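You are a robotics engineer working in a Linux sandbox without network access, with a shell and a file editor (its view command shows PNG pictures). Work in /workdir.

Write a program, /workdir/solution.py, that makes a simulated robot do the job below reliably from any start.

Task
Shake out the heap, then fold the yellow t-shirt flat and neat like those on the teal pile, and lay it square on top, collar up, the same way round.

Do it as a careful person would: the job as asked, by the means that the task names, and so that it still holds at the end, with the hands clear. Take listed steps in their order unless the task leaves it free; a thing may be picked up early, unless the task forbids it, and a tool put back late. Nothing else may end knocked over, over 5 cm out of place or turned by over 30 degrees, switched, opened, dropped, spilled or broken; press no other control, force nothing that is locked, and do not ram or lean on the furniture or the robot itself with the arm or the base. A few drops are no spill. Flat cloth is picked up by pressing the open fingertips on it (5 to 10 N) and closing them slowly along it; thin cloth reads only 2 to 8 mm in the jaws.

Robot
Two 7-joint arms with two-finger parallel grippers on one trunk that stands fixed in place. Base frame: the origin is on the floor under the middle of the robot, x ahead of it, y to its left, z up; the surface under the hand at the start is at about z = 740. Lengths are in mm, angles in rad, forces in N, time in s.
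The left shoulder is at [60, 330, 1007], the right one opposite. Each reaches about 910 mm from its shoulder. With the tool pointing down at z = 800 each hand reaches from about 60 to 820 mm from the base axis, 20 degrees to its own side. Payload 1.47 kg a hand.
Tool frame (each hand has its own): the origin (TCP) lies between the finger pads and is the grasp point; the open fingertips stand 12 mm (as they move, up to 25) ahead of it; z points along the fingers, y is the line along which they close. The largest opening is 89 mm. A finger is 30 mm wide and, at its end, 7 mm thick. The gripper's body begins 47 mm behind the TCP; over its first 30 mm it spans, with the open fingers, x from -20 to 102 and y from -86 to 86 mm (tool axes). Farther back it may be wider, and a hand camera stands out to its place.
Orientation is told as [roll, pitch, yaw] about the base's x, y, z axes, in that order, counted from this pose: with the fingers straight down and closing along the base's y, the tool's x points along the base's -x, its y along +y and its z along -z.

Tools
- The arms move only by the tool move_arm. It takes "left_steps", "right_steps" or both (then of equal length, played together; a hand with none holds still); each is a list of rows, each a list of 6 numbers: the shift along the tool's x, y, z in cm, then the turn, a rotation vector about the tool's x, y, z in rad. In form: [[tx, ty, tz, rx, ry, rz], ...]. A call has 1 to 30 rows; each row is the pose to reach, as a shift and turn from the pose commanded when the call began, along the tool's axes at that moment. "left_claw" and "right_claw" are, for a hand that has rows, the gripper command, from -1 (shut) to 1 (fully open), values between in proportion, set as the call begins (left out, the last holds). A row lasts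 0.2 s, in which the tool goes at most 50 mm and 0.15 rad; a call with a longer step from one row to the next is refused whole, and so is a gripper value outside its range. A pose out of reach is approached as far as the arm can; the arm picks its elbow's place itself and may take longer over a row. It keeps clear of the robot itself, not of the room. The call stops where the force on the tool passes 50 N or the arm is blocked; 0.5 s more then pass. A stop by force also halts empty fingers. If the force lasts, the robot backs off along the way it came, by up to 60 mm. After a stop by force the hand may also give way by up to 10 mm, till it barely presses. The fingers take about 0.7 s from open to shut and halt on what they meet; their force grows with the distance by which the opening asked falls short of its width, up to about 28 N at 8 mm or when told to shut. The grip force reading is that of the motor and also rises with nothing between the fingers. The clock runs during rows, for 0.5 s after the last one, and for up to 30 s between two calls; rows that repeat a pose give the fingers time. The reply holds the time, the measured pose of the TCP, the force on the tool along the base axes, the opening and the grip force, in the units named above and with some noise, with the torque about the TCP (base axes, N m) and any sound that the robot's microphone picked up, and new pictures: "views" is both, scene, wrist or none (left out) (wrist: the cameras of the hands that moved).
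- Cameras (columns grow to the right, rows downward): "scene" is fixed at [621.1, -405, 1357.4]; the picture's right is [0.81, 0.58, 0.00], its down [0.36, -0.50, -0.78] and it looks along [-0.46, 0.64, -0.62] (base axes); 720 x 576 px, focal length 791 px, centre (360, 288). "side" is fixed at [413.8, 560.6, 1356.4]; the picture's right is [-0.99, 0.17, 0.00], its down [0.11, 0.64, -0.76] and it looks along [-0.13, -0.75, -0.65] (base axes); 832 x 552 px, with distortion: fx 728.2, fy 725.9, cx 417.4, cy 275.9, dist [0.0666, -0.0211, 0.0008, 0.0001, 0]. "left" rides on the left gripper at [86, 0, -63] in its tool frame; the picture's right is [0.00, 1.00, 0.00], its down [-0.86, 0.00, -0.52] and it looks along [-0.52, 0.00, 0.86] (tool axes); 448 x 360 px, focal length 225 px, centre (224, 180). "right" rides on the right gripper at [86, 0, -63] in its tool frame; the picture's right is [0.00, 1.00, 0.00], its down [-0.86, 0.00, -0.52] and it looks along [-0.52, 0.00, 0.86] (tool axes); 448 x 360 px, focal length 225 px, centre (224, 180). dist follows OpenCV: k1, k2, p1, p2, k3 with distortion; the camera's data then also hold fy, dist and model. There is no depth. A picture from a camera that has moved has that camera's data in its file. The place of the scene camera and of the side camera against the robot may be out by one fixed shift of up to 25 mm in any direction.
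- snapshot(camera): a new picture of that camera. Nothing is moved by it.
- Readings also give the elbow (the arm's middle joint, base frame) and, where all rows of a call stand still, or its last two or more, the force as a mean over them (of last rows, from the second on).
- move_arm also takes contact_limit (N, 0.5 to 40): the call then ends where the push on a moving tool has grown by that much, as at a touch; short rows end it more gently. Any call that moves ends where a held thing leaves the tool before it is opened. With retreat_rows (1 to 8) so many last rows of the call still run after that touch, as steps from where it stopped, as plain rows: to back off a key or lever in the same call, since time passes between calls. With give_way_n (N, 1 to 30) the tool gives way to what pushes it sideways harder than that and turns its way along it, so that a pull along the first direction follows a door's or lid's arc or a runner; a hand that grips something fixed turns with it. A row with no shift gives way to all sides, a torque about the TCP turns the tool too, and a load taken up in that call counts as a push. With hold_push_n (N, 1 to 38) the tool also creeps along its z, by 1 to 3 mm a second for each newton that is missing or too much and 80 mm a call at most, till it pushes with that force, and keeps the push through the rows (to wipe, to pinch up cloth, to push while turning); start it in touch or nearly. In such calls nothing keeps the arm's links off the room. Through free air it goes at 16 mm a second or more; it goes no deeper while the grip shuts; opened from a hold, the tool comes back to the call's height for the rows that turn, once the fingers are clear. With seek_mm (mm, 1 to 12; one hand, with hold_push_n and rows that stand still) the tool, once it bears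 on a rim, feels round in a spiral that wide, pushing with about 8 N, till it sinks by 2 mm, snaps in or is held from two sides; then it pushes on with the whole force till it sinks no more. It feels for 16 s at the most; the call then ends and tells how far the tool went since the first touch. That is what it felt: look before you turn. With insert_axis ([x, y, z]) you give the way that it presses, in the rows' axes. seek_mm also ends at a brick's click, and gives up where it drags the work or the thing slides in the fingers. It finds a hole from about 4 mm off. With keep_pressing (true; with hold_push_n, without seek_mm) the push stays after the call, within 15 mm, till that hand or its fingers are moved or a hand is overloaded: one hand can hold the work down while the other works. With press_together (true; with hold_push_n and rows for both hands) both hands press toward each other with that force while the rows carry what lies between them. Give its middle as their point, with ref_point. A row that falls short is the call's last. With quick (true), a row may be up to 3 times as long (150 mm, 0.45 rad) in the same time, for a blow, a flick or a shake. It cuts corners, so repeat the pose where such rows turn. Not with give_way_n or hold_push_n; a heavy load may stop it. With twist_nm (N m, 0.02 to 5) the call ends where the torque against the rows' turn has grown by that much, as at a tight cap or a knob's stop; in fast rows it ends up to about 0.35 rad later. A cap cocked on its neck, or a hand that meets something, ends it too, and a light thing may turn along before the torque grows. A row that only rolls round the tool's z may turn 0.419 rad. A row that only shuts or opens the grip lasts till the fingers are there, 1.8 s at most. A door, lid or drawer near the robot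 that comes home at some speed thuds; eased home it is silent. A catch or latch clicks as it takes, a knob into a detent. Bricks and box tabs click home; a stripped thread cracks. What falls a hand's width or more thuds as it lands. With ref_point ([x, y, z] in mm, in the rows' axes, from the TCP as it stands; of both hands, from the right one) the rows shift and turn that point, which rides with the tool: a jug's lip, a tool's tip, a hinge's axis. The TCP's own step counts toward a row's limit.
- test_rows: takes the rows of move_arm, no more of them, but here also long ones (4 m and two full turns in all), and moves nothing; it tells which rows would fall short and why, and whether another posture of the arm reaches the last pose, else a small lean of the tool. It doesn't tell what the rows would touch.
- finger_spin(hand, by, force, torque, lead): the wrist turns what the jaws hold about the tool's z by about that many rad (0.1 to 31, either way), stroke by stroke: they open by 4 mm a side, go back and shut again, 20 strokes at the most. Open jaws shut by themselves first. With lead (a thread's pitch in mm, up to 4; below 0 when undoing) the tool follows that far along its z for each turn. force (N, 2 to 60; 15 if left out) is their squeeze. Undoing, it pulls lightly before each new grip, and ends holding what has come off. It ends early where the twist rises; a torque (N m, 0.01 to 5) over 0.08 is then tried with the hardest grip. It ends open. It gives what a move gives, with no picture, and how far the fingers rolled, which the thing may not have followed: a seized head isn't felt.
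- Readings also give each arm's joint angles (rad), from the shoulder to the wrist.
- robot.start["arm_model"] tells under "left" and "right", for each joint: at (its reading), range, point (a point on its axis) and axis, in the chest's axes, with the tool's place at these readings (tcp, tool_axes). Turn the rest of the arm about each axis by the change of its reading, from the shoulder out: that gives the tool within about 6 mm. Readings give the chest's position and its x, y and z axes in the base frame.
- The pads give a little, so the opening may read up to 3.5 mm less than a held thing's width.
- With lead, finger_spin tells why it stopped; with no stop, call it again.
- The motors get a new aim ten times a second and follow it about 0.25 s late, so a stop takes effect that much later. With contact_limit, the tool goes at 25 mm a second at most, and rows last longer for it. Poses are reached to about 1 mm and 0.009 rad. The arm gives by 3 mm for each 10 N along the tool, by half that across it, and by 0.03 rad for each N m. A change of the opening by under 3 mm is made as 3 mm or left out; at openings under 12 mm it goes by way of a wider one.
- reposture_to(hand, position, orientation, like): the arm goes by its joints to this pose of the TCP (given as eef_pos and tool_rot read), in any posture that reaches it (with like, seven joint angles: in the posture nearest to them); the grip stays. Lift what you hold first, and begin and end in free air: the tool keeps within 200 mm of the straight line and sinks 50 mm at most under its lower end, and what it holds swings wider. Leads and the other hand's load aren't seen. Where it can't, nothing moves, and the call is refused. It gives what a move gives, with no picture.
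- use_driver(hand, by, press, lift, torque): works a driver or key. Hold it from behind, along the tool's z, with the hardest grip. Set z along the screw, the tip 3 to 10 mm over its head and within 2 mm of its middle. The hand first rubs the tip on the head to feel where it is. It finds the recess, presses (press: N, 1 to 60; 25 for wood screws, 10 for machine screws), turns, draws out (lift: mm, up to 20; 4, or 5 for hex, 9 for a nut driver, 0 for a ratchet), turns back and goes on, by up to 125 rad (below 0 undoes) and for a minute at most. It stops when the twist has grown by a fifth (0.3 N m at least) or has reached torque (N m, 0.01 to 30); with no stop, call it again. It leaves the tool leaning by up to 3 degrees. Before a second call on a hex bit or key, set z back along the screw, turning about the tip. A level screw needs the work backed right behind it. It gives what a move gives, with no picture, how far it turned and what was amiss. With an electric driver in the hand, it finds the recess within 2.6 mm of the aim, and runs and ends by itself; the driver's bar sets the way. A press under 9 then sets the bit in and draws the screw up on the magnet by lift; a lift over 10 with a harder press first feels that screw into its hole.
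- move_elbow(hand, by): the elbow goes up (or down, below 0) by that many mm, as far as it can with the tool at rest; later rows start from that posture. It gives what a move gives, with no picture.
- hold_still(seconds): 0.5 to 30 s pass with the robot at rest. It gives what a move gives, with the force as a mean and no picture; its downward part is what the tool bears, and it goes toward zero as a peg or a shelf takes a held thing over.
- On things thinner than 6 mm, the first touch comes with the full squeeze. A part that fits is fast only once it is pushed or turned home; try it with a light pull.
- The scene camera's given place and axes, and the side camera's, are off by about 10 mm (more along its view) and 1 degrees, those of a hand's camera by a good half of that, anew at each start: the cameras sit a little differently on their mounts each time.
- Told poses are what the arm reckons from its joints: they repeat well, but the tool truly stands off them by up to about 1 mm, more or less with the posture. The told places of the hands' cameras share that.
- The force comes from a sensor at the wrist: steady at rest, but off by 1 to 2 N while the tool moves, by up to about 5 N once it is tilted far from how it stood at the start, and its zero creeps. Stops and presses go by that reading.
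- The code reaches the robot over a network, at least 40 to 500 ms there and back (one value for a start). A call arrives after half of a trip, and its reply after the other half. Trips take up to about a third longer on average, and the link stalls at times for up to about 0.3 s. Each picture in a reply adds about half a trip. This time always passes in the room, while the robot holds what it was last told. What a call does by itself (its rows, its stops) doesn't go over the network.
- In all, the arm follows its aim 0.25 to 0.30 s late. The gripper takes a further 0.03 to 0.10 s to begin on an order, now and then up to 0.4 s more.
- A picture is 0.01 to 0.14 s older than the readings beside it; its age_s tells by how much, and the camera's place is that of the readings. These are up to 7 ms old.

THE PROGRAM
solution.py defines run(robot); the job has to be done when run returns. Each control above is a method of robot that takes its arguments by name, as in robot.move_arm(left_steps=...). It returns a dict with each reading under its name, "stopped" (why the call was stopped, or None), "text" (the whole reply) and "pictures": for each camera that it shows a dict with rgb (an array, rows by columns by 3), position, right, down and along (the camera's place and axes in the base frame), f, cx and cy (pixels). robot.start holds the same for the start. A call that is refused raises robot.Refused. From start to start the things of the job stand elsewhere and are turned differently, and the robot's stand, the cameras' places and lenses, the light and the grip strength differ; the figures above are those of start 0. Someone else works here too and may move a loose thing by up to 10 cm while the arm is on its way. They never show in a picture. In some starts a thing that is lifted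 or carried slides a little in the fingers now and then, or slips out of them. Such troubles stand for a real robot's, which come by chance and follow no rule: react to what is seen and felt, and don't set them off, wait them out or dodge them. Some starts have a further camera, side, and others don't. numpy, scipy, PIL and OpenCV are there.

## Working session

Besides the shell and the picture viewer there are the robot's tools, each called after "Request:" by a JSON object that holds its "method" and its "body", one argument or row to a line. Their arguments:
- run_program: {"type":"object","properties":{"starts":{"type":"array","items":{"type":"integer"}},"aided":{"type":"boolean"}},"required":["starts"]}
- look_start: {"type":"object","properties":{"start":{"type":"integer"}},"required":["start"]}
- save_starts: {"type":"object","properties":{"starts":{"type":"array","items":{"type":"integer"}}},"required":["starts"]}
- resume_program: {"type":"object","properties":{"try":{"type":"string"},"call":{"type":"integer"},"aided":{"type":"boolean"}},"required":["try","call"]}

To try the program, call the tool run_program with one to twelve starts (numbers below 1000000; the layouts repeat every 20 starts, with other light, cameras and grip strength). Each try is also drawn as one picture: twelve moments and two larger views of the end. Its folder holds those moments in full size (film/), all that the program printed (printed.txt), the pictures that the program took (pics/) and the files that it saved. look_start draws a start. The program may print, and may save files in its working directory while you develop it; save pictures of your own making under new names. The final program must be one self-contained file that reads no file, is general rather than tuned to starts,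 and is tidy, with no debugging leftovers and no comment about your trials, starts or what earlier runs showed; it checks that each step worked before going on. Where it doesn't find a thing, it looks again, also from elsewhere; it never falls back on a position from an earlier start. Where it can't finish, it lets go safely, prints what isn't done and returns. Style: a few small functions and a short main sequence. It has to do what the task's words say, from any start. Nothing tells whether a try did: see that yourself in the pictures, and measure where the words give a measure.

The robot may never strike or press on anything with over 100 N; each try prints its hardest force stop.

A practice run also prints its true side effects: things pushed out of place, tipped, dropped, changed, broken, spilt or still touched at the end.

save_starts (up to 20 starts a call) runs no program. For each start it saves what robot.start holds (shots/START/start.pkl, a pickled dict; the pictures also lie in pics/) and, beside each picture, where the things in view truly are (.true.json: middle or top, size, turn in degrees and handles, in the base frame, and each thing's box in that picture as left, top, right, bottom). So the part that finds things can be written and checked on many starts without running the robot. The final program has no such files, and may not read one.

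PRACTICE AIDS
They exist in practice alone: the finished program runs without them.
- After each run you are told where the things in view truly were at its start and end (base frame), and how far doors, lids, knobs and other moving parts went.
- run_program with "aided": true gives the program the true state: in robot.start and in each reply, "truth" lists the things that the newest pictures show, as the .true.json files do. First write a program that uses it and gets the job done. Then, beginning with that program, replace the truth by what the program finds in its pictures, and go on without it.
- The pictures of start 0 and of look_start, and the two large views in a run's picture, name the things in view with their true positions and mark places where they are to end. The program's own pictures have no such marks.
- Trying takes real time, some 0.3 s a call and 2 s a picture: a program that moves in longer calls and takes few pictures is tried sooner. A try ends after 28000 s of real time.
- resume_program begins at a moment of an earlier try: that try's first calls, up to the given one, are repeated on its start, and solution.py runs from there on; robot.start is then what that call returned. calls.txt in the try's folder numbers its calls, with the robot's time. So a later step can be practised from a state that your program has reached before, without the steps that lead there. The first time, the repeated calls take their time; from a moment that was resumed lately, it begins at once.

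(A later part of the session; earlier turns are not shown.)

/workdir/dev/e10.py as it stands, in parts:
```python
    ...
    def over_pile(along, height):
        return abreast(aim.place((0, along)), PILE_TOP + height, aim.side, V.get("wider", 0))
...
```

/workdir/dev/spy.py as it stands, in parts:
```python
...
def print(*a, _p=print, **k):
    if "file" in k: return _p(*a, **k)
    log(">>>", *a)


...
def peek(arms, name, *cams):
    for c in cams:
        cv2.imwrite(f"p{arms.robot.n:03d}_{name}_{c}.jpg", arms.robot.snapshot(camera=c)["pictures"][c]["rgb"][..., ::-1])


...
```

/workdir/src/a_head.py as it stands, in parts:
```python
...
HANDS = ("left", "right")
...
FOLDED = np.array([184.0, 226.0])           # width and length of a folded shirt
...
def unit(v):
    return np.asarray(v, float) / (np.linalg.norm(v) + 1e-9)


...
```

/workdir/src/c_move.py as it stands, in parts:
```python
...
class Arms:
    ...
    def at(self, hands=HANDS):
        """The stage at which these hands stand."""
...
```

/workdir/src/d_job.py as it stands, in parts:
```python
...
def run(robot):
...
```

```bash
cd /workdir; cat src/c_move.py
```

```text
# ---------------------------------------------------------------- moving
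# A pose is [x, y, height, yaw, lean_x, lean_y]: the place of the shut fingertips, and in degrees the hand's
# turn and the lean of its fingers from straight down. A stage gives a pose for one hand or for both.

def pose(xy, height, yaw=0, lean=(0, 0)):
    return np.array([*xy, height, yaw, *lean], float)


def shifted(stage, xy=(0, 0), up=0):
    return {hand: p + pose(xy, up) for hand, p in stage.items()}


def tilt(lean):
    return Rot.from_rotvec([lean[1], -lean[0], 0], degrees=True)


def rotation(p):
    return tilt(p[4:]) * Rot.from_euler("z", p[3], degrees=True) * TOOL_DOWN


def tcp(p):
    return p[:3] + [0, 0, TABLE] - rotation(p).apply([0, 0, FINGERTIP])


def yaw_for(hand, closing, near=165):
    """The yaw, nearest to this hand's mirror image of near, at which the jaws close along this direction."""
    middle = SIDE[hand] * near
    return middle + (heading(closing) - middle) % 180 - 90


def stand_by(hand):
    return {hand: pose((360, SIDE[hand] * 430), 280, SIDE[hand] * 90)}


class Arms:
    def __init__(self, robot):
        self.robot, self.reading = robot, robot.start
        self.shoulder = {h: np.add(robot.start["chest position"], robot.start["arm_model"][h]["point"][0]) for h in HANDS}
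        self.mount = {h: mount_error(robot.start["pictures"][h], tcp(p), rotation(p)) for h, p in self.at().items()}

    def at(self, hands=HANDS):
        """The stage at which these hands stand."""
        stage = {}
        for hand in hands:
            turn = Rot.from_euler("xyz", self.reading[hand + "_tool_rot"])
            back = turn.apply([0, 0, 1])
            lean = -unit(back[:2]) * np.degrees(np.arccos(np.clip(back[2], -1, 1)))
            yaw = SIDE[hand] * (tilt(lean).inv() * turn).as_rotvec(degrees=True)[2]
            x, y, z = self.reading[hand + "_eef_pos"] - FINGERTIP * back
            stage[hand] = pose((x, y), z - TABLE, SIDE[hand] * ((yaw + 20) % 360 - 20), lean)
        return stage

    def holds(self, hand):
        return 0.8 < self.reading[hand + "_grip_width"] < 25

    def reach(self, hand, xy):
        return distance(xy, self.shoulder[hand][:2])

    def share(self, a, b):
        """Which hand takes which of two points, so that the arms neither reach far nor cross much."""
        def effort(pair):
            return max(map(self.reach, HANDS, pair)) + max(0, (pair[1] - pair[0]) @ LEFT)
        return dict(zip(HANDS, min((a, b), (b, a), key=effort)))

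    def span(self, hand, p):
        """From the shoulder to the wrist at this pose."""
        axis = rotation(p).apply([0, 0, 1])
        wrist = tcp(p) - 247 * axis - self.shoulder[hand]
        return np.hypot(wrist @ axis, np.linalg.norm(np.cross(wrist, axis)) - 76)

    def in_reach(self, hand, p, limit=618):
        """The pose, leaning as far as it must to keep the wrist neither too far from the shoulder nor too near."""
        def excess(leaning):
            span = self.span(hand, leaning)
            return max(185 - span, span - limit, 0)
        utmost = unit(p[:2] - self.shoulder[hand][:2]) * (75 if self.span(hand, p) > 400 else -75)
        return min(np.linspace(p, np.r_[p[:4], utmost], 38), key=excess) if excess(p) else p

    def play(self, stages, opening=None, **options):
        """One row for each stage."""
        for first in range(0, len(stages), 30):
            for hand, here in self.at(stages[0]).items():
                back, path = rotation(here).inv(), [stage[hand] for stage in stages[first:first + 30]]
                options[hand + "_steps"] = [np.r_[back.apply(tcp(p) - tcp(here)) / 10, (back * rotation(p)).as_rotvec()].tolist() for p in path]
                if opening is not None:
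                    options[hand + "_claw"] = opening / 44.5 - 1
            try:
                self.reading = self.robot.move_arm(**options)
            except self.robot.Refused as refusal:
                raise Trouble("a move was refused: %s" % refusal)
            if self.reading["stopped"]:
                break
        if "contact_limit" not in options and "hold_push_n" not in options:
            if any(distance(p[:3], stages[-1][h][:3]) > 25 for h, p in self.at(stages[0]).items()):
                raise Trouble("a move ended early: %s" % (self.reading["stopped"] or "out of reach"))

    def go(self, *stages, step=45, **options):
        """Move through the stages in straight lines."""
        path = [self.at(stages[0])]
        for stage in stages:
            legs = {h: (path[-1][h], self.in_reach(h, p)) for h, p in stage.items()}
            rows = 1 + int(max(max(distance(a[:3], b[:3]) / step, (abs(b[3] - a[3]) + distance(a[4:], b[4:])) / 8) for a, b in legs.values()))
            path += [{h: a + (b - a) * (k + 1) / rows for h, (a, b) in legs.items()} for k in range(rows)]
        self.play(path[1:], **options)

    def check_hold(self, hands):
        if not all(map(self.holds, hands)):
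            raise Trouble("the cloth is not in the fingers")

    def picture(self, hand):
        return corrected(self.robot.snapshot(camera=hand)["pictures"][hand], self.mount[hand])

    def elbow_up(self, hand):
        """Bring an arm whose elbow has wandered aside back to its upright posture, far from the joints' ends."""
        if abs(self.reading[hand + "_joint angles"][2]) > 0.4:
            with contextlib.suppress(self.robot.Refused):
                self.reading = self.robot.reposture_to(hand=hand, position=list(self.reading[hand + "_eef_pos"]),
                                                       orientation=list(self.reading[hand + "_tool_rot"]), like=UPRIGHT_JOINTS)


def look(arms, places, plane, height=400):
    """Top view from the cameras of the hands, held over these places; a hand without a place stands by."""
    stage = stand_by("left") | stand_by("right")
    for hand, xy in places.items():
        stage[hand] = pose(xy + SIDE[hand] * 28 * LEFT, height - 119, SIDE[hand] * 90, -SIDE[hand] * 31 * LEFT)
    arms.go(stage, opening=89)
    for hand in HANDS:
        arms.elbow_up(hand)
    return top_view([arms.picture(hand) for hand in places], plane)


def pair_over(middle, apart):
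    return {h: middle + SIDE[h] * apart / 2 * LEFT for h in HANDS}


def pinch(arms, stage, opening=30):
    """Press the open fingertips on the cloth at these poses and close them along it."""
    arms.go(shifted(stage, up=70), shifted(stage, up=9), opening=opening)
    close_on_cloth(arms, stage)


def close_on_cloth(arms, hands):
    arms.play([shifted(arms.at(hands), up=-6)] * 4, hold_push_n=7)
    arms.play([arms.at(hands)] * 3, opening=0, hold_push_n=7)
    arms.check_hold(hands)


def release(arms, hands, onward, opening=34):
    """Open the fingers and brush on over the pinched edge, so that it lies down flat."""
    arms.play([arms.at(hands)] * 2, opening=opening)
    arms.go(shifted(arms.at(hands), 30 * onward), shifted(arms.at(hands), 40 * onward, 70), step=20)


def draw_out(arms, hand):
    """Lift what one hand holds, shake it and draw it out across the table. Returns the way it trails."""
    here, way = arms.at()[hand], SIDE[hand] * LEFT
    top = {hand: arms.in_reach(hand, pose(WORK - 130 * way, 540, here[3]))}
    arms.go({hand: pose(here[:2], max(here[2], 350), here[3])}, top)
    arms.play([shifted(top, up=-100), top] * 2 + [top], quick=True)
    arms.go({hand: pose(WORK - 100 * way, 400, here[3])}, {hand: pose(WORK + 250 * way, 20, here[3])})
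    release(arms, [hand], way)
    return -way


def let_go(arms):
    """Lay down whatever is still held up, and lift the hands clear."""
    carrier = next((h for h, p in arms.at().items() if arms.holds(h) and p[2] > 120), None)
    for hand in sorted(HANDS, key=lambda h: h == carrier):
        with contextlib.suppress(Trouble):
            if hand == carrier:
                draw_out(arms, hand)
        with contextlib.suppress(Trouble):
            arms.play([arms.at([hand])] * 3, opening=60)
            arms.go(shifted(arms.at([hand]), up=80), stand_by(hand))
```

```bash
cd /workdir; cat src/d_job.py; echo ------; cat dev/e10.py; echo -----; cat dev/mk.sh; cat queue.txt
```

```text
# ---------------------------------------------------------------- shaking out

def locate_shirt(arms):
    for offset in ((0, 0), (0, 280), (150, 0)):
        with contextlib.suppress(Trouble):
            return find_shirt(look(arms, pair_over(WORK + offset, 570), 3, 440))
    raise Trouble("the shirt is not in view")


def pull_out(arms, point, closing):
    """Take the shirt by one point, however high it lies there, and draw it out."""
    hand = min(HANDS, key=lambda h: arms.reach(h, point))
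    yaw = yaw_for(hand, closing)
    arms.go({hand: pose(point, 130, yaw)} | stand_by(OTHER[hand]), opening=44)
    arms.go({hand: pose(point, 0, yaw)}, contact_limit=3)
    close_on_cloth(arms, [hand])
    return draw_out(arms, hand)


def spread(arms, spots, hang, sideways=False, slack=120):
    """Hang the shirt between the hands by two spots, shake it and lay it down, drawing it toward the robot or
    sideways. Returns the way it trails."""
    first, span = unit(spots["left"] - spots["right"]), distance(*spots.values())
    line = (AHEAD if first[0] > 0 else -AHEAD) if sideways else LEFT
    trail = across(line) if sideways else AHEAD
    turn = (heading(line) - heading(first) + 180) % 360 - 180
    yaws = {h: yaw_for(h, across(first), 160 - SIDE[h] * turn / 2) for h in HANDS}
    pinch(arms, {h: pose(spots[h], 0, yaws[h]) for h in HANDS})

    def abreast(middle, height, span):
        return {h: arms.in_reach(h, pose(middle + SIDE[h] * line * span / 2, height, yaws[h] + turn)) for h in HANDS}
    top = hang + 35
    arms.go(shifted(arms.at(), up=120), abreast(WORK, top, span - 25))
    arms.go(abreast(WORK, top, min(span + slack, 580)), step=8, contact_limit=2.5)
    span = distance(*[p[:2] for p in arms.at().values()]) - 6
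    rest = abreast(WORK, top, span)
    arms.play([rest, abreast(WORK + 90 * trail, top + 20, span)] * 2 + [rest] * 2, quick=True)
    arms.check_hold(HANDS)
    end = WORK - trail * (235 if sideways else 160)
    with contextlib.suppress(Trouble):      # the arms may stop short of each other here, which does no harm
        arms.go(abreast(end + trail * (hang + 30), hang + 20, span))
    arms.go(*[abreast(end + trail * back, height, span) for back, height in ((hang - 65, hang - 65), (65, 50), (0, 5))])
    release(arms, HANDS, -trail)
    return trail


def spread_by_shoulders(arms, shirt, a, b):
    """Lay the shirt on its face, collar toward the robot; or only half way there if the arms would have to cross."""
    left, right = (b, a) if face_up(shirt) else (a, b)
    if unit(left - right) @ LEFT > -0.35:
        return spread(arms, {"left": left, "right": right}, 385)
    return spread(arms, arms.share(a, b), 385, sideways=True)


def spread_by_hem(arms, a, b):
    along = unit(b - a)
    return spread(arms, arms.share(a + 18 * along + 8 * across(along), b - 18 * along + 8 * across(along)), 420, sideways=True)


def loosen(arms, shirt, trail, with_one_hand):
    """Take the shirt by the corner that trailed last, and by the end farthest from that if there is room."""
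    if distance(shirt.middle, WORK) > 220:
        return pull_out(arms, shirt.cells[np.argmin(distance(shirt.cells, shirt.middle))], AHEAD)
    tip = shirt.extreme(across(trail) if with_one_hand else trail)
    a, b = (p + 16 * shirt.inward(p) for p in (tip, shirt.outline[np.argmax(distance(shirt.outline, tip))]))
    if with_one_hand or distance(a, b) < 250 or shirt.area < 0.23 * FLAT_AREA:
        return pull_out(arms, a, shirt.inward(tip))
    return spread(arms, arms.share(a, b), 400, slack=300)


def shake_out(arms):
    """Spread the shirt until it lies flat on its face, collar toward the robot. Returns it and its frame."""
    trail, holds = AHEAD, []
    while arms.reading["time_s"] < TIME_LIMIT + 500:
        shirt = locate_shirt(arms)
        collar, hem = find_collar(shirt), find_hem(shirt)
        frame = collar and hem and flat_frame(shirt, hem, collar[1])
        if frame and frame.up @ AHEAD < -0.9 and not face_up(shirt):
            return shirt, frame
        stuck = len(holds) > (12 if shirt.area > 0.9 * FLAT_AREA else 7)
        shoulders = collar and collar[::2]
        if holds[-1:] == ["hem"]:
            shoulders, hem = shoulders or hem and guess_shoulders(shirt, *hem), None
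        elif holds[-1:] == ["shoulders"]:
            hem = hem or guess_hem(shirt, trail)
        if shoulders and holds[-3:] != ["shoulders"] * 3:
            trail, holds = spread_by_shoulders(arms, shirt, *shoulders), holds + ["shoulders"]
        elif hem and not stuck:
            trail, holds = spread_by_hem(arms, *hem), holds + ["hem"]
        else:
            trail, holds = loosen(arms, shirt, trail, stuck), [] if stuck else holds + ["ends"]
    raise Trouble("the shirt does not lie flat")


# ---------------------------------------------------------------- folding

def fold_over(arms, grips, ends):
    """Pinch at one stage, carry the cloth over in an arc, the wrists leaning apart, and lay it down at the other."""
    pinch(arms, grips)
    ways = {h: ends[h] - grips[h] for h in HANDS}
    lifts = {h: pose((0, 0), np.linalg.norm(ways[h][:2]), 0, -25 * SIDE[h] * LEFT) for h in HANDS}
    arc = ((0.1, 0.18), (0.45, 0.42), (0.8, 0.25), (1, 0))
    arms.go(*[{h: grips[h] + part * ways[h] + rise * lifts[h] for h in HANDS} for part, rise in arc], step=30)
    arms.check_hold(HANDS)
    release(arms, HANDS, unit(sum(unit(way[:2]) for way in ways.values())))


def fold_side(arms, shirt, frame, side, sleeve_height):
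    """Fold one side of the body in by its hem's corner and its sleeve. Returns the shirt as it then lies."""
    points = frame.local(shirt.outline) * [side, 1]
    corner = points[np.argmax(points @ [1, -1])] + [-8, 18]
    tip = shirt.outline[np.argmax(np.where(points[:, 1] > 250, points @ [1, 0.2], 0))]
    cuff = frame.local(tip + 12 * shirt.inward(tip, 30)) * [side, 1]
    # A drooping sleeve straightens as it is pulled, so its way is measured from the neck.
    cuff_end = pose(frame.place((side * (PACK[0] + 34 - distance(cuff, NECKLINE[0])), cuff[1] + 12)), sleeve_height)
    corner_end = pose(frame.place((side * (PACK[0] - corner[0]), corner[1])), 14)
    grips, ends = {}, {}
    for hand, spot in arms.share(*frame.place(np.array([corner, cuff]) * [side, 1])).items():
        yaw = yaw_for(hand, frame.side)
        grips[hand] = pose(spot, 0, yaw)
        ends[hand] = (cuff_end if frame.local(spot)[1] > 200 else corner_end) + pose((0, 0), 0, yaw)
    fold_over(arms, grips, ends)
    shirt = find_shirt(look(arms, pair_over(frame.place((0, 200)), 400), 6))
    if abs((side * frame.local(shirt.outline)[:, 0]).max() - PACK[0] / 2) > 24:
        raise Trouble("a side did not stay folded")
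    return shirt


def fold_hem_up(arms, strip, frame):
    """Fold the hem up toward the collar. Returns the frame in the middle of the pack, and its size."""
    points = frame.local(strip.outline)
    chest = points[np.abs(points[:, 1] - 330) < 40, 0]
    middle, crease = (chest.min() + chest.max()) / 2, points[:, 1].max() - PACK[1]
    _, size, sticks_out = fit_box(strip, frame)
    corners = np.array([points[np.argmax(points @ [s, -1])] for s in (1, -1)])
    hem_middle, hem_width = corners[:, 0].mean(), distance(*corners)
    if abs(size[0] - PACK[0]) > 20 or sticks_out > 14 or abs(middle) > 14 or size[1] < 390 or hem_width < 125:
        raise Trouble("the sides are not folded evenly")
    corners = np.c_[hem_middle + np.array([1, -1]) * max(hem_width / 2 - 15, 63), corners[:, 1] + 6]
    grips, ends = {}, {}
    for hand, spot in arms.share(*frame.place(corners)).items():
        out, up = frame.local(spot)
        attitude = yaw_for(hand, frame.up, 270), -8 * SIDE[hand] * LEFT
        grips[hand] = pose(spot, 5, *attitude)
        ends[hand] = pose(frame.place((out + middle - hem_middle + 5, 2 * crease - up - 36)), 28, *attitude)
    fold_over(arms, grips, ends)
    pack = find_shirt(look(arms, pair_over(frame.place((0, 310)), 300), 12))
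    box, size, sticks_out = fit_box(pack, frame)
    length = box.local(pack.outline)[:, 1].max() + size[1] / 2
    if np.abs([size[0], length] - PACK).max() > 18 or sticks_out > 14:
        raise Trouble("the halves do not lie on each other")
    return Frame(*box.place((0, (length - size[1]) / 2)), box.angle), np.array([size[0], length])


def fold(arms, shirt, frame):
    for side, sleeve_height in ((1, 20), (-1, 30)):
        shirt = fold_side(arms, shirt, frame, side, sleeve_height)
    return fold_hem_up(arms, shirt, frame)


# ---------------------------------------------------------------- stacking

def look_at_pile(arms, middle, plane):
    return look(arms, {"left": middle + 60 * LEFT}, plane)


def locate_pile(arms):
    """The frame in the middle of the pile, seen from straight above."""
    for offset in ((-30, 490), (100, 350), (-100, 350), (50, 600)):
        with contextlib.suppress(Trouble):
            middle = WORK + offset
            for _ in range(2):
                view = look_at_pile(arms, middle, PILE_TOP - 8)
                box = fit_box(Shape(view, teal(view)), Frame(0, 0, 0))[0]
                middle = box.place((0, 4))      # the collar stands out beyond the box
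            return Frame(*middle, box.angle)
    raise Trouble("the pile is not in view")


def stack(arms, pack, size, pile):
    """Hang the pack by the corners of its fold, which turns its front up as it is laid down. A swing puts the
    collar on the far end of the pile, which the right hand cannot reach."""
    width, length = size
    hang = length - 12
    aim = Frame(*pile.place((2, 0)), pile.angle + np.radians(2))     # the pack settles a little to the right

    def abreast(middle, height, line):
        return {h: pose(middle + SIDE[h] * line * (width / 2 - 18), height, heading(line) + SIDE[h] * 180, 45 * line * (h == "right")) for h in HANDS}

    def over_pile(along, height):
        return abreast(aim.place((0, along)), PILE_TOP + height, aim.side)
    edge = pack.place((0, 12 - length / 2))
    pinch(arms, abreast(edge, 12, -pack.side), opening=44)
    arms.go(*[abreast(edge + along * pack.up, height, -pack.side) for along, height in ((30, 60), (110, hang - 28), (110, hang + 70))], step=30)
    top = over_pile(48, hang + 25)
    outward = top["right"][:2] - arms.shoulder["right"][:2]
    top = shifted(top, -unit(outward) * max(0, np.linalg.norm(outward) - 890))
    top["left"] = arms.in_reach("left", top["left"], 435)       # keeps its shoulder off the dead point, where it is slow
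    arms.go(shifted(top, -40 * aim.up), top, step=30)
    arms.check_hold(HANDS)
    swing = ((-90, 0), (-180, 0), (-90, 0), (0, 0), (-20, -65), (-60, -125))
    arms.play([shifted(arms.at(), along * aim.up, up) for along, up in swing], quick=True)
    arms.go(over_pile(61 - FOLDED[1] / 2, 40), over_pile(24 - FOLDED[1] / 2, 13), step=20)
    arms.check_hold(HANDS)
    release(arms, HANDS, -aim.up, opening=44)


def check_stack(arms, pile):
    """Measure the shirt on the pile, each fault as a share of what is allowed; while time is plenty, keep a margin."""
    pack = find_shirt(look_at_pile(arms, pile.origin, PILE_TOP + 16))
    points, (box, _, sticks_out) = pile.local(pack.outline), fit_box(pack, pile)
    faults = {"is off the pile's edges": np.abs([points.max(0), -points.min(0)] - FOLDED / 2).max() / 25,
              "leaves the pile uncovered": (Shape(pack.view, pack.mask | teal(pack.view)).area - pack.area) / 6000,
              "differs in size": np.abs(np.ptp(points, axis=0) - FOLDED).max() / 22,
              "sticks out": sticks_out / 15,
              "is askew": abs(np.degrees(box.angle - pile.angle)) / 7,
              "has its collar off the middle": collar_offset(pack, box) / 20,
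              "is not smooth": ridge_shade(pack, box) / 0.25}
    worst = max(faults, key=faults.get)
    if faults[worst] > (0.85 if arms.reading["time_s"] < 0.6 * TIME_LIMIT else 1):
        raise Trouble("the folded shirt " + worst)


def run(robot):
    arms = Arms(robot)
    while arms.reading["time_s"] < TIME_LIMIT:
        try:
            pack, size = fold(arms, *shake_out(arms))
            pile = locate_pile(arms)
            stack(arms, pack, size, pile)
            check_stack(arms, pile)
            print("The shirt lies folded on the pile.")
            return
        except Trouble as trouble:
            print("Setback:", trouble)
            let_go(arms)
    print("Not done: the shirt does not lie neatly folded on the pile.")
------

import glob as _glob
def _state(src):
    n = int(src.split(':')[1]); d = "/workdir/runs/" + src.split(':')[0]
    last = lambda kind: _pickle.load(open([f for f in sorted(_glob.glob(f"{d}/k*_{kind}.pkl")) if int(_os.path.basename(f)[1:4]) <= n][-1], "rb"))
    k = last("half"); pack = find_shirt(_top_view(k["pics"], 12)); box, size, _ = fit_box(pack, Frame(0, 0, np.pi))
    length = box.local(pack.outline)[:, 1].max() + size[1] / 2
    k = last("pile"); view = _top_view(k["pics"], PILE_TOP - 8); b = fit_box(Shape(view, teal(view)), Frame(0, 0, 0))[0]
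    _pickle.dump(k, open("k000_pile.pkl", "wb"))
    return Frame(*box.place((0, (length - size[1]) / 2)), box.angle), np.array([size[0], length]), Frame(*b.place((0, 4)), b.angle)

def obs(arms, name, cams=("scene", "left")):
    if not V.get("obs"): return
    peek(arms, name, *cams)
    t = [t for t in SPY.truth or [] if "yellow" in t["name"]]
    at = arms.at(); mid = (at["left"][:3] + at["right"][:3]) / 2; side = unit(at["left"][:2] - at["right"][:2])
    F = Frame(*mid[:2], np.radians(heading(-across(side))))
    loc = lambda P: np.c_[F.local(np.array(P)[:, :2]), np.array(P)[:, 2] - TABLE - mid[2]].round().astype(int).tolist()
    if t: log("   OBS", name, "own", loc(t[0]["own_corners"]), "neck", loc([t[0]["neck"]]), "quad", loc(t[0]["corners"]))

def stack(arms, pack, size, pile):
    width, length = size
    hang = length - 12
    aim = Frame(*pile.place((2, 0)), pile.angle + np.radians(2))

    def abreast(middle, height, line, wider=0):
        return {h: pose(middle + SIDE[h] * line * (width / 2 - V.get("inset", 18) + wider), height, heading(line) + SIDE[h] * 180, 45 * line * (h == "right")) for h in HANDS}

    def over_pile(along, height):
        return abreast(aim.place((0, along)), PILE_TOP + height, aim.side, V.get("wider", 0))
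    edge = pack.place((0, V.get("depth", 12) - length / 2))
    pinch(arms, abreast(edge, 12, -pack.side), opening=V.get("open", 44))
    obs(arms, "pinched")
    arms.go(*[abreast(edge + along * pack.up, height, -pack.side, V.get("wider", 0)) for along, height in V.get("lift", ((30, 60), (110, hang - 28), (110, hang + 70)))], step=30)
    obs(arms, "lifted")
    if V.get("wait"):
        arms.reading = arms.robot.hold_still(seconds=V["wait"]); obs(arms, "waited")
    top = over_pile(48, hang + 25)
    outward = top["right"][:2] - arms.shoulder["right"][:2]
    top = shifted(top, -unit(outward) * max(0, np.linalg.norm(outward) - 890))
    top["left"] = arms.in_reach("left", top["left"], 435)
    arms.go(shifted(top, -40 * aim.up), top, step=30)
    obs(arms, "carried", ("left", "right"))
    arms.check_hold(HANDS)
    swing = V.get("swing", ((-90, 0), (-180, 0), (-90, 0), (0, 0), (-20, -65), (-60, -125)))
    arms.play([shifted(arms.at(), along * aim.up, up) for along, up in swing], quick=True)
    obs(arms, "swung", ("left", "right"))
    arms.go(over_pile(61 - FOLDED[1] / 2, 40), over_pile(24 - FOLDED[1] / 2, 13), step=20)
    obs(arms, "laid", ("left", "right"))
    arms.check_hold(HANDS)
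    release(arms, HANDS, -aim.up, opening=44)

def dev_run(robot):
    global V
    lines = open("/workdir/queue.txt").read().strip().split("\n"); open("/workdir/queue.txt", "w").write("\n".join(lines[1:]))
    src, opts = lines[0].split(" ", 1); V = eval("dict(%s)" % opts); log("VARIANT", lines[0])
    arms = Arms(robot)
    pack, size, pile = _state(src)
    stack(arms, pack, size, pile)
    try: check_stack(arms, pile)
    except Trouble as t: print("check:", t)
-----
cd /workdir; cat src/a_head.py src/b_see.py src/c_move.py src/d_job.py dev/spy.py "$@" > solution.py; python3 -m py_compile solution.py && echo ok
```

```bash
cd /workdir; rm -f STOP; touch /tmp/nowatch; cat > queue.txt <<'E'
018_start92:165 obs=1,lift=((60,50),(160,110),(200,170),(200,268))
018_start92:165 obs=1,lift=((0,60),(0,170),(0,268))
018_start92:165 obs=1,depth=28
E
sh dev/mk.sh dev/e10.py; cat dev/spy.py; grep "OBS\|>>>" runs/019*/log.txt
```

```text
ok


# ---- DEV
import time as _time, pickle as _pickle, os as _os, re as _re, sys as _sys


def log(*a):
    with open("log.txt", "a") as f: print(*a, file=f)


def print(*a, _p=print, **k):
    if "file" in k: return _p(*a, **k)
    log(">>>", *a)


def _tag(skip=("play", "go", "picture", "call", "top_view", "<listcomp>", "<dictcomp>", "<genexpr>", "close_on_cloth")):
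    f, names = _sys._getframe(1), []
    while f and f.f_code.co_name not in ("run", "dev_run"):
        if f.f_code.co_name not in skip: names.append(f.f_code.co_name)
        f = f.f_back
    return names


class Stop(BaseException): pass
CAP = 1e9
SPY = None


class Spy:
    def __init__(self, robot):
        global SPY
        SPY = self
        self.r, self.Refused, self.n, self.t0 = robot, robot.Refused, 0, _time.time()
        self.start = dict(robot.start)
        self.no = int(_re.search(r"start(\d+)", _os.getcwd()).group(1))
        self.truth = robot.start.get("truth")
        self.last = robot.start

    def __getattr__(self, name):
        def call(**kw):
            tag = "/".join(_tag()[:3][::-1])
            if self.last["time_s"] > CAP and tag.endswith("spread/pinch") or _os.path.exists("/workdir/STOP"): raise Stop
            try: r = getattr(self.r, name)(**kw)
            except self.Refused as e:
                log("   REFUSED", tag, e); raise
            self.n += 1
            if r.get("truth"): self.truth = r["truth"]
            if "left_eef_pos" in r:
                self.last = r
                odd = [l for l in r["text"].split("\n") if l and not l.startswith(("left_", "right_", "time_s", "chest")) and "joints allow" not in l and "stops so far" not in l and "changed by as much" not in l]
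                log(f"#{self.n} {tag} t={r['time_s']} wall={_time.time()-self.t0:.0f}", *[f"{h[0]}:{np.round(r[h+'_eef_pos']).astype(int)} w{r[h+'_grip_width']} F{np.round(r[h+'_wrist_force']).astype(int)}" for h in HANDS], *["\n      !" + l for l in odd])
                with open("full.txt", "a") as f: print(f"#{self.n} {tag.split('/')[-1]}\n" + r["text"], file=f)
            return r
        return call


_init = Arms.__init__
def _dev_init(self, robot):
    spy = Spy(robot)
    path = f"/workdir/shots/mount_{spy.no}.pkl"
    if robot.start["time_s"] == 0:
        _init(self, spy)
        _pickle.dump((self.mount, self.shoulder), open(path, "wb"))
    else:
        self.robot = spy
        self.reading = robot.start if "left_eef_pos" in robot.start else spy.hold_still(seconds=0.5)
        self.mount, self.shoulder = _pickle.load(open(path, "rb"))
Arms.__init__ = _dev_init

_top_view = top_view
def top_view(pics, height):
    names = [n for n in _tag() if not n.startswith("look")]
    name = {"locate_shirt": "open", "fold_side": "side", "fold_hem_up": "half", "locate_pile": "pile", "check_stack": "end"}.get(names[0] if names else "", "other")
    t = [t for t in SPY.truth or [] if "yellow" in t["name"]]
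    log(f"#{SPY.n} keep {name}", *(["own", np.array(t[0]["own_corners"]).astype(int).tolist(), "neck", t[0]["neck"], "open", t[0]["lies_open"], "top", t[0]["top_z"]] if t else []))
    _pickle.dump(dict(pics=pics, truth=SPY.truth, plane=height), open(f"k{SPY.n:03d}_{name}.pkl", "wb"))
    return _top_view(pics, height)


def _logged(name, show):
    real = globals()[name]
    def call(*a, **k):
        r = real(*a, **k)
        log("   ", name, show(r))
        return r
    globals()[name] = call
_fr = lambda f: None if f is None else (np.round(f.origin).tolist(), round(np.degrees(f.angle), 1))
_logged("fit_box", lambda r: (_fr(r[0]), np.round(r[1]).tolist(), round(float(r[2]), 1)))
_logged("flat_frame", _fr)
_logged("find_collar", lambda r: r and np.round(r).tolist())
_logged("find_hem", lambda r: r and np.round(r).tolist())
_logged("find_shirt", lambda r: (round(r.area / FLAT_AREA, 2), np.round(r.middle).tolist()))


def peek(arms, name, *cams):
    for c in cams:
        cv2.imwrite(f"p{arms.robot.n:03d}_{name}_{c}.jpg", arms.robot.snapshot(camera=c)["pictures"][c]["rgb"][..., ::-1])


_run = run
def run(robot):
    try: (globals().get("dev_run") or _run)(robot)
    except Stop: log("STOPPED")
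   OBS pinched own [[7, -178, -7], [-20, -169, 0], [61, -110, 1], [-7, -94, 13]] neck [[-5, -189, -9]] quad [[79, -182, -1], [-91, -182, -2], [-80, 1, 3], [77, 1, -9]]
   OBS lifted own [[107, -12, -190], [-35, -15, -178], [56, 1, -133], [5, -25, -154]] neck [[-11, 13, -214]] quad [[111, -31, -182], [-81, -59, -158], [-66, 20, -53], [95, 23, -192]]
   OBS waited own [[107, -12, -190], [-35, -15, -178], [56, 2, -133], [5, -24, -154]] neck [[-11, 14, -214]] quad [[111, -30, -182], [-80, -59, -159], [-66, 20, -53], [95, 23, -192]]
   OBS carried own [[123, -20, -188], [-38, -8, -180], [55, 5, -134], [13, -25, -170]] neck [[-10, 21, -214]] quad [[114, -38, -182], [-85, -50, -161], [-68, 27, -52], [108, 27, -198]]
   OBS swung own [[114, 96, -148], [-49, 113, -103], [47, 92, -98], [29, 131, -131]] neck [[-16, 137, -147]] quad [[80, -9, -20], [-76, -12, -28], [-90, 137, -135], [123, 116, -148]]
   OBS laid own [[111, 162, -55], [-57, 159, -10], [43, 134, -2], [29, 193, -14]] neck [[-18, 202, -16]] quad [[-81, -3, -13], [-108, 182, -9], [126, 174, -33], [79, -7, -12]]
>>> check: the folded shirt differs in size
```

Request:
{"method": "resume_program", "body": {
  "try": "018_start92",
  "call": 165,
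  "aided": true
}}

```text
start 92: the program ran to its end; ended at 465 s after 22 calls; force stops 0; side effects: none; picture: runs/020_start92/film.png
truly, at the start (base frame, mm): yellow t-shirt middle [417.0, 41.0, 772.0], its own corners (two of the hem, then the upper outer ends) [[496.0, 46.0, 741.0], [424.0, 37.0, 741.0], [368.0, 139.0, 741.0], [472.0, -36.0, 741.0]], the middle of its top edge [333.0, 63.0, 745.0], 20% lying open; folded teal t-shirt middle [422.0, 523.0, 771.0], turned -91.0 degrees; folded teal t-shirt middle [432.0, 524.0, 750.0], turned -94.0 degrees
truly, at the end (base frame, mm): yellow t-shirt middle [424.0, 534.0, 792.0], its own corners (two of the hem, then the upper outer ends) [[504.0, 639.0, 742.0], [499.0, 476.0, 790.0], [468.0, 572.0, 793.0], [531.0, 553.0, 783.0]], the middle of its top edge [539.0, 509.0, 781.0], 31% lying open; folded teal t-shirt middle [422.0, 522.0, 771.0], turned -91.0 degrees; folded teal t-shirt middle [432.0, 524.0, 750.0], turned -94.0 degrees
```

```bash
cd /workdir; grep "OBS\|>>>\|VARIANT" runs/020*/log.txt
```

```text
VARIANT 018_start92:165 obs=1,lift=((60,50),(160,110),(200,170),(200,268))
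   OBS pinched own [[8, -178, -6], [-20, -169, 1], [61, -110, 1], [-7, -94, 13]] neck [[-5, -190, -9]] quad [[80, -182, -1], [-91, -182, -2], [-80, 0, 4], [76, 1, -9]]
   OBS lifted own [[77, -8, -194], [-32, -14, -176], [55, 2, -136], [-6, -20, -140]] neck [[-11, 14, -215]] quad [[83, -48, -175], [-79, -54, -159], [-73, 11, -64], [85, 26, -196]]
   OBS carried own [[112, -17, -192], [-34, -1, -177], [52, 6, -140], [9, -20, -190]] neck [[-12, 20, -216]] quad [[-76, -46, -161], [-87, 5, -148], [106, 29, -199], [110, -35, -184]]
   OBS swung own [[118, 101, -150], [-43, 115, -104], [48, 89, -100], [22, 130, -133]] neck [[-17, 135, -148]] quad [[80, -9, -22], [-79, -3, 1], [-65, 161, -143], [121, 118, -150]]
   OBS laid own [[109, 169, -55], [-53, 159, -7], [43, 131, -2], [22, 195, -14]] neck [[-21, 203, -16]] quad [[-79, -1, 5], [-110, 184, -12], [124, 176, -31], [78, -6, -13]]
>>> check: the folded shirt sticks out
```

```bash
cd /workdir; cut -c1-200 runs/020_start92/log.txt | grep -v OBS | head -40
python3 - <<'E'
import re
s=open('dev/e10.py').read()
s=s.replace('(width / 2 - V.get("inset", 18) + wider)','(width / 2 - V.get("inset", (18, 18))[h == "right"] + wider)')
s=s.replace('45 * line * (h == "right")) for h in HANDS}','line * V.get("lean", (0, 45))[h == "right"]) for h in HANDS}')
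s=s.replace('''at = arms.at(); mid = (at["left"][:3] + at["right"][:3]) / 2; side = unit(at["left"][:2] - at["right"][:2])''','''at = arms.at(); mid = (at["left"][:3] + at["right"][:3]) / 2; side = unit(at["left"][:2] - at["right"][:2]); i = V.get("inset", (18, 18)); mid[:2] += side * (i[0] - i[1]) / 2''')
s=s.replace("    peek(arms, name, *cams)\n","    peek(arms, name, *cams[:V['obs']])\n")
open('dev/e10.py','w').write(s)
E
cat > queue.txt <<'E'
018_start92:165 obs=1,inset=(45,18)
018_start92:165 obs=1,inset=(45,35),depth=24
E
sh dev/mk.sh dev/e10.py
```

```text
VARIANT 018_start92:165 obs=1,lift=((60,50),(160,110),(200,170),(200,268))
    find_shirt (0.26, [353.0, 23.0])
    fit_box (([354.0, 23.0], np.float64(182.5)), [168.0, 210.0], 4.3)
    fit_box (([422.0, 525.0], np.float64(-1.6)), [173.0, 201.0], 1.7)
#1 stack/pinch t=430.8 wall=11 l:[445  94 784] w43.7 F[-1  0  1] r:[450 -55 779] w44.0 F[0 0 0]
#2 stack/pinch t=432.4 wall=22 l:[446  95 773] w44.0 F[0 1 5] r:[451 -51 771] w44.3 F[ 0 -1  7]
#3 stack/pinch t=434.3 wall=43 l:[447  94 773] w3.1 F[-1  0  6] r:[451 -49 771] w5.9 F[-1 -1  8]
#6 stack t=438.4 wall=108 l:[ 243   85 1029] w3.1 F[ 0 -1  0] r:[ 250  -64 1023] w5.6 F[ 0  1 -1]
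#9 stack t=444.5 wall=210 l:[ 465  588 1040] w3.1 F[0 0 0] r:[ 464  439 1030] w5.3 F[0 0 0]
#12 stack t=447.8 wall=259 l:[407 586 915] w3.1 F[0 0 0] r:[404 438 904] w4.7 F[0 1 0]
#15 stack t=451.4 wall=306 l:[335 592 820] w3.1 F[1 0 2] r:[338 443 817] w4.7 F[2 0 4]
#18 stack/release t=455.5 wall=342 l:[335 592 820] w44.0 F[0 0 0] r:[339 443 817] w44.0 F[0 0 0]
#19 stack/release t=457.5 wall=355 l:[295 592 890] w44.0 F[0 0 0] r:[297 442 882] w44.0 F[0 0 0]
#20 check_stack/look_at_pile/look t=463.6 wall=361 l:[ 426  627 1041] w88.7 F[0 0 1] r:[ 362 -431 1045] w88.7 F[0 0 0]
#21 look_at_pile/look/elbow_up t=465.1 wall=362 l:[ 426  628 1041] w88.7 F[0 0 0] r:[ 362 -430 1044] w88.7 F[0 0 0]
#22 keep end own [[504, 639, 742], [499, 476, 790], [468, 572, 793], [531, 553, 783]] neck [539.0, 509.0, 781.0] open 0.31 top 815.0
    find_shirt (0.31, [434.0, 530.0])
    fit_box (([429.0, 531.0], np.float64(-5.7)), [192.0, 222.0], 26.3)
>>> check: the folded shirt sticks out
ok
```

Request:
{"method": "resume_program", "body": {
  "try": "018_start92",
  "call": 165,
  "aided": true
}}

```text
start 92: the program ran to its end; ended at 462 s after 18 calls; force stops 0; side effects: none; picture: runs/021_start92/film.png
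truly, at the start (base frame, mm): yellow t-shirt middle [417.0, 41.0, 772.0], its own corners (two of the hem, then the upper outer ends) [[496.0, 46.0, 741.0], [424.0, 37.0, 741.0], [368.0, 139.0, 741.0], [472.0, -36.0, 741.0]], the middle of its top edge [333.0, 63.0, 745.0], 20% lying open; folded teal t-shirt middle [422.0, 523.0, 771.0], turned -91.0 degrees; folded teal t-shirt middle [432.0, 524.0, 750.0], turned -94.0 degrees
truly, at the end (base frame, mm): yellow t-shirt middle [413.0, 527.0, 795.0], its own corners (two of the hem, then the upper outer ends) [[503.0, 589.0, 786.0], [498.0, 482.0, 788.0], [456.0, 581.0, 797.0], [451.0, 506.0, 787.0]], the middle of its top edge [534.0, 519.0, 783.0], 27% lying open; folded teal t-shirt middle [422.0, 523.0, 771.0], turned -91.0 degrees; folded teal t-shirt middle [432.0, 524.0, 750.0], turned -94.0 degrees
```

Request:
{"method": "resume_program", "body": {
  "try": "018_start92",
  "call": 165,
  "aided": true
}}

```text
start 92: the program ran to its end; ended at 464 s after 18 calls; force stops 0; side effects: none; picture: runs/022_start92/film.png
truly, at the start (base frame, mm): yellow t-shirt middle [417.0, 41.0, 772.0], its own corners (two of the hem, then the upper outer ends) [[496.0, 46.0, 741.0], [424.0, 37.0, 741.0], [368.0, 139.0, 741.0], [472.0, -36.0, 741.0]], the middle of its top edge [333.0, 63.0, 745.0], 20% lying open; folded teal t-shirt middle [422.0, 523.0, 771.0], turned -91.0 degrees; folded teal t-shirt middle [432.0, 524.0, 750.0], turned -94.0 degrees
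truly, at the end (base frame, mm): yellow t-shirt middle [397.0, 515.0, 795.0], its own corners (two of the hem, then the upper outer ends) [[498.0, 563.0, 786.0], [474.0, 470.0, 787.0], [459.0, 566.0, 797.0], [420.0, 496.0, 788.0]], the middle of its top edge [518.0, 484.0, 783.0], 27% lying open; folded teal t-shirt middle [422.0, 522.0, 771.0], turned -91.0 degrees; folded teal t-shirt middle [432.0, 524.0, 750.0], turned -94.0 degrees
```

```bash
cd /workdir; grep "OBS\|>>>\|VARIANT" runs/02[12]*/log.txt | cut -d: -f2-
```

```text
VARIANT 018_start92:165 obs=1,inset=(45,18)
   OBS pinched own [[2, -179, -7], [-25, -168, 0], [58, -112, 1], [-10, -95, 13]] neck [[-12, -188, -9]] quad [[73, -184, -1], [-97, -178, -2], [-80, 1, 2], [78, 3, 0]]
   OBS lifted own [[43, -17, -185], [-31, -18, -177], [57, -1, -130], [-13, -21, -118]] neck [[-12, 10, -212]] quad [[81, -48, -169], [-75, -57, -159], [-76, 10, -50], [71, 14, -71]]
   OBS carried own [[51, -27, -188], [-30, -16, -178], [55, -9, -128], [-14, -25, -132]] neck [[-7, 11, -211]] quad [[78, -62, -167], [-74, -56, -160], [-66, 23, -51], [75, 14, -55]]
   OBS swung own [[67, 107, -105], [-31, 109, -103], [53, 79, -92], [-18, 75, -103]] neck [[-4, 133, -142]] quad [[76, -19, -28], [-80, -3, -3], [-53, 155, -143], [83, 130, -136]]
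   OBS laid own [[59, 169, -11], [-47, 161, -8], [49, 127, 2], [-24, 121, -11]] neck [[-16, 201, -18]] quad [[79, -2, 5], [-82, -1, 0], [-92, 188, -12], [73, 199, -13]]
>>> check: the folded shirt sticks out
VARIANT 018_start92:165 obs=1,inset=(45,35),depth=24
   OBS pinched own [[-1, -169, -8], [-30, -158, -1], [54, -106, 0], [-13, -85, 12]] neck [[-18, -179, -10]] quad [[67, -178, -2], [-103, -164, -3], [-79, 4, 2], [77, 4, -9]]
   OBS lifted own [[36, -21, -176], [-29, -15, -169], [57, -2, -125], [-12, -20, -98]] neck [[-13, 6, -204]] quad [[83, -44, -162], [-79, -47, -157], [-78, 9, -40], [75, 10, -51]]
   OBS carried own [[50, -4, -177], [-17, 5, -172], [65, 6, -122], [-6, -7, -104]] neck [[2, 32, -205]] quad [[90, -32, -162], [-64, -34, -164], [-69, 20, -59], [76, 20, -162]]
   OBS swung own [[59, 98, -105], [-24, 89, -106], [61, 72, -94], [-14, 32, -103]] neck [[-3, 143, -127]] quad [[76, -16, -30], [-76, -9, 4], [-81, 134, -125], [74, 141, -112]]
   OBS laid own [[35, 162, -14], [-54, 143, -13], [41, 129, -3], [-30, 91, -12]] neck [[-37, 193, -17]] quad [[-78, -5, -9], [-115, 169, -16], [40, 200, -10], [76, -5, 0]]
>>> check: the folded shirt sticks out
```

```bash
cd /workdir/dev; cat t_chk.py; python3 t_chk.py 019 020 021 022; grep -h "fit_box\|stack/pinch\|stack t" ../runs/02[12]*/log.txt | cut -c1-160
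```

```text
from ds import *
exec(open('/workdir/src/d_job.py').read().replace("    worst = max(faults","    return faults\n    worst = max(faults"))
ims=[];labs=[]
for n,f in files(sys.argv[1],'end*'):
    k=pickle.load(open(f,'rb'))
    if 'plane' not in k: continue
    pf=[g for g in sorted(glob.glob(os.path.dirname(f)+'/k*_pile.pkl')) if os.path.basename(g)<os.path.basename(f)][-1]; kp=pickle.load(open(pf,'rb'))
    look_at_pile=lambda a,m,p:top_view(kp['pics'],p); pile=locate_pile(None)
    look_at_pile=lambda a,m,p:top_view(k['pics'],p); faults=check_stack(None,pile)
    sh=find_shirt(look_at_pile(0,0,PILE_TOP+16)); P=pile.local(sh.outline); box,size,out=fit_box(sh,pile)
    s='%s %s lo %s hi %s box %s'%(n,os.path.basename(f)[1:4],P.min(0).round(),P.max(0).round(),size.round())+' | '+' '.join('%s %.2f'%(a,v)+'*'*int(v>.85) for a,v in zip('edge teal size out ang col smooth'.split(),faults.values()))
    y=[t for t in k['truth'] or [] if 'yellow' in t['name']]
    if y: s+=' | true %s neck %s top %.0f'%(pile.local(np.array(y[0]['corners'])[:,:2]).round().astype(int).tolist(),pile.local(np.array(y[0]['neck'][:2])).round(),y[0]['top_z']-782)
    print(s)
    g=np.indices((300,300)).transpose(1,2,0)[...,::-1]*[-1,-1]+150
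    uv=((pile.place(g)-MAP_ORIGIN)/CELL).astype(np.float32)
    im=cv2.remap(base(sh),uv[...,1],uv[...,0],cv2.INTER_CUBIC); cv2.rectangle(im,(150-94,150-114),(150+94,150+114),(255,0,255),1); ims.append(im); labs.append(n+' '+os.path.basename(f)[1:4]+' %.2f'%max(faults.values()))
cv2.imwrite('/workdir/view/a.jpg',mont(ims,5,380,labs))
92 026 lo [ -99. -111.] hi [125. 125.] box [195. 223.] | edge 1.32* teal 0.00 size 1.81* out 1.59* ang 0.74 col 0.05 smooth 0.26 | true [[-77, -105], [-100, 99], [133, 81], [81, -98]] neck [-11. 116.] top 34
    fit_box (([354.0, 23.0], np.float64(182.5)), [168.0, 210.0], 4.3)
    fit_box (([422.0, 525.0], np.float64(-1.6)), [173.0, 201.0], 1.7)
#1 stack/pinch t=431.6 wall=14 l:[447  69 784] w43.7 F[0 0 0] r:[449 -55 779] w44.0 F[0 0 0]
#2 stack/pinch t=433.1 wall=25 l:[448  69 772] w44.0 F[-1  1  6] r:[451 -51 771] w44.3 F[ 0 -2  6]
#3 stack/pinch t=435.1 wall=43 l:[448  68 775] w5.3 F[-1  1  6] r:[451 -49 770] w5.9 F[-1 -1  9]
#5 stack t=438.5 wall=76 l:[ 334   62 1041] w4.7 F[0 0 0] r:[ 340  -60 1033] w5.9 F[0 1 0]
#7 stack t=443.6 wall=134 l:[ 466  561 1039] w4.7 F[-1  0  0] r:[ 466  438 1026] w5.6 F[0 1 0]
#9 stack t=446.0 wall=158 l:[406 561 915] w5.3 F[0 0 0] r:[406 439 902] w5.6 F[0 1 0]
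#11 stack t=448.4 wall=188 l:[337 566 822] w5.3 F[2 0 3] r:[339 443 814] w5.3 F[2 0 3]
    fit_box (([425.0, 529.0], np.float64(-1.5)), [170.0, 222.0], 16.2)
    fit_box (([354.0, 23.0], np.float64(182.5)), [168.0, 210.0], 4.3)
    fit_box (([422.0, 525.0], np.float64(-1.6)), [173.0, 201.0], 1.7)
#1 stack/pinch t=431.0 wall=11 l:[435  67 784] w43.7 F[-1  0  1] r:[437 -39 779] w44.0 F[0 0 0]
#2 stack/pinch t=432.5 wall=25 l:[435  67 773] w44.0 F[-1  2  6] r:[438 -36 773] w44.3 F[ 0 -2  8]
#3 stack/pinch t=434.8 wall=54 l:[436  67 773] w7.1 F[0 0 6] r:[437 -33 774] w7.8 F[-2  0 10]
#5 stack t=439.1 wall=93 l:[ 323   62 1040] w6.8 F[ 0 -1  0] r:[ 326  -44 1032] w7.8 F[0 1 0]
#7 stack t=444.3 wall=146 l:[ 462  548 1044] w6.8 F[-1  0  0] r:[ 457  442 1027] w7.1 F[0 0 0]
#9 stack t=446.9 wall=182 l:[401 546 919] w6.8 F[-1  0  0] r:[397 442 902] w7.1 F[0 0 0]
#11 stack t=449.6 wall=211 l:[338 566 822] w7.1 F[2 0 3] r:[340 460 820] w7.8 F[4 0 7]
    fit_box (([413.0, 514.0], np.float64(-12.4)), [170.0, 222.0], 25.2)
```

```bash
cd /workdir/dev; cat > t_ends.py <<'E'
import subprocess,sys,cv2,numpy as np
ims=[]
for r in sys.argv[1:]:
    print(subprocess.run(['python3','t_chk.py',r],capture_output=True,text=True).stdout.strip())
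    ims.append(cv2.imread('/workdir/view/a.jpg')[:380,:380])
cv2.imwrite('/workdir/view/a.jpg',np.hstack(ims))
E
python3 t_ends.py 019 020 021 022
```

```text
92 026 lo [ -99. -111.] hi [125. 125.] box [195. 223.] | edge 1.32* teal 0.00 size 1.81* out 1.59* ang 0.74 col 0.05 smooth 0.26 | true [[-77, -105], [-100, 99], [133, 81], [81, -98]] neck [-11. 116.] top 34
92 022 lo [ -98. -111.] hi [124. 125.] box [192. 222.] | edge 1.27* teal 0.00 size 1.73* out 1.75* ang 0.58 col 0.65 smooth 0.38 | true [[-77, -109], [-102, 98], [132, 82], [81, -99]] neck [-13. 114.] top 33
92 018 lo [ -85. -115.] hi [105. 119.] box [170. 222.] | edge 0.53 teal 0.00 size 0.35 out 1.08* ang 0.01 col 0.35 smooth 0.27 | true [[75, -113], [-76, -108], [-81, 101], [86, 98]] neck [ -3. 108.] top 37
92 018 lo [-114. -130.] hi [ 89. 112.] box [170. 222.] | edge 0.88* teal 0.14 size 0.85 out 1.68* ang 1.54* col 0.25 smooth 0.38 | true [[-71, -132], [-115, 69], [40, 103], [71, -116]] neck [-38.  93.] top 36
```

View /workdir/view/a.jpg

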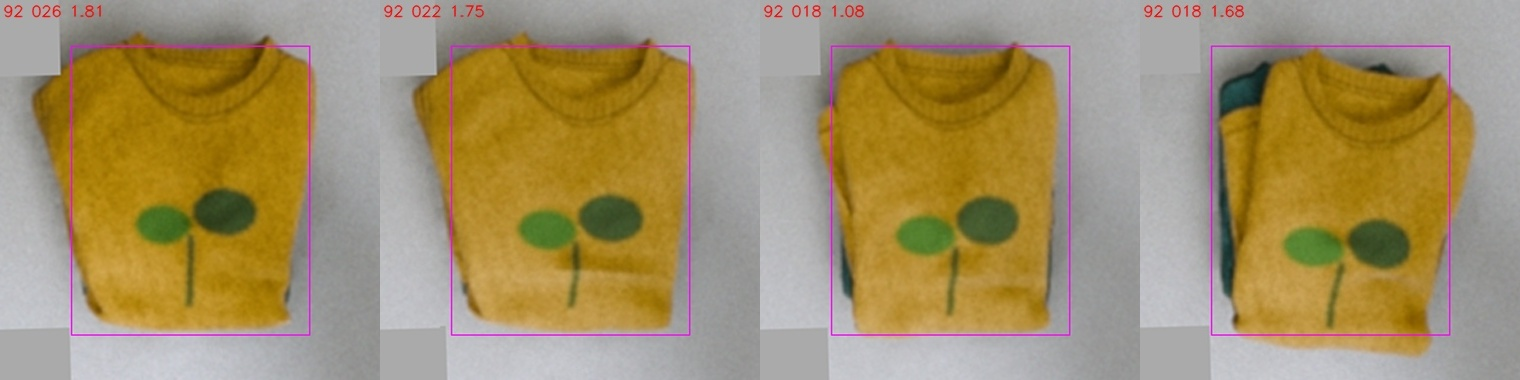

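```bash
cd /workdir; python3 - <<'E'
s=open('dev/e10.py').read()
s=s.replace("hang = length - 12\n","depth = V.get('depth', 12); hang = length - depth\n")
s=s.replace("over_pile(61 - FOLDED[1] / 2, 40), over_pile(24 - FOLDED[1] / 2, 13)","over_pile(49 + depth - FOLDED[1] / 2, 40), over_pile(12 + depth - FOLDED[1] / 2, 13)")
s=s.replace("top = over_pile(48, hang + 25)","top = over_pile(V.get('top', 48), hang + 25)")
open('dev/e10.py','w').write(s)
E
cat > queue.txt <<'E'
018_start92:165 obs=1,inset=(45,18),depth=22,top=54
018_start92:165 obs=1,inset=(58,18),depth=16,top=50
E
sh dev/mk.sh dev/e10.py
```

```text
ok
```

Request:
{"method": "resume_program", "body": {
  "try": "018_start92",
  "call": 165,
  "aided": true
}}

```text
start 92: the program ran to its end; ended at 462 s after 18 calls; force stops 0; side effects: none; picture: runs/023_start92/film.png
truly, at the start (base frame, mm): yellow t-shirt middle [417.0, 41.0, 772.0], its own corners (two of the hem, then the upper outer ends) [[496.0, 46.0, 741.0], [424.0, 37.0, 741.0], [368.0, 139.0, 741.0], [472.0, -36.0, 741.0]], the middle of its top edge [333.0, 63.0, 745.0], 20% lying open; folded teal t-shirt middle [422.0, 523.0, 771.0], turned -91.0 degrees; folded teal t-shirt middle [432.0, 524.0, 750.0], turned -94.0 degrees
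truly, at the end (base frame, mm): yellow t-shirt middle [423.0, 526.0, 795.0], its own corners (two of the hem, then the upper outer ends) [[513.0, 577.0, 787.0], [495.0, 489.0, 791.0], [471.0, 580.0, 798.0], [463.0, 508.0, 786.0]], the middle of its top edge [541.0, 516.0, 774.0], 26% lying open; folded teal t-shirt middle [422.0, 523.0, 771.0], turned -91.0 degrees; folded teal t-shirt middle [432.0, 524.0, 750.0], turned -94.0 degrees
```

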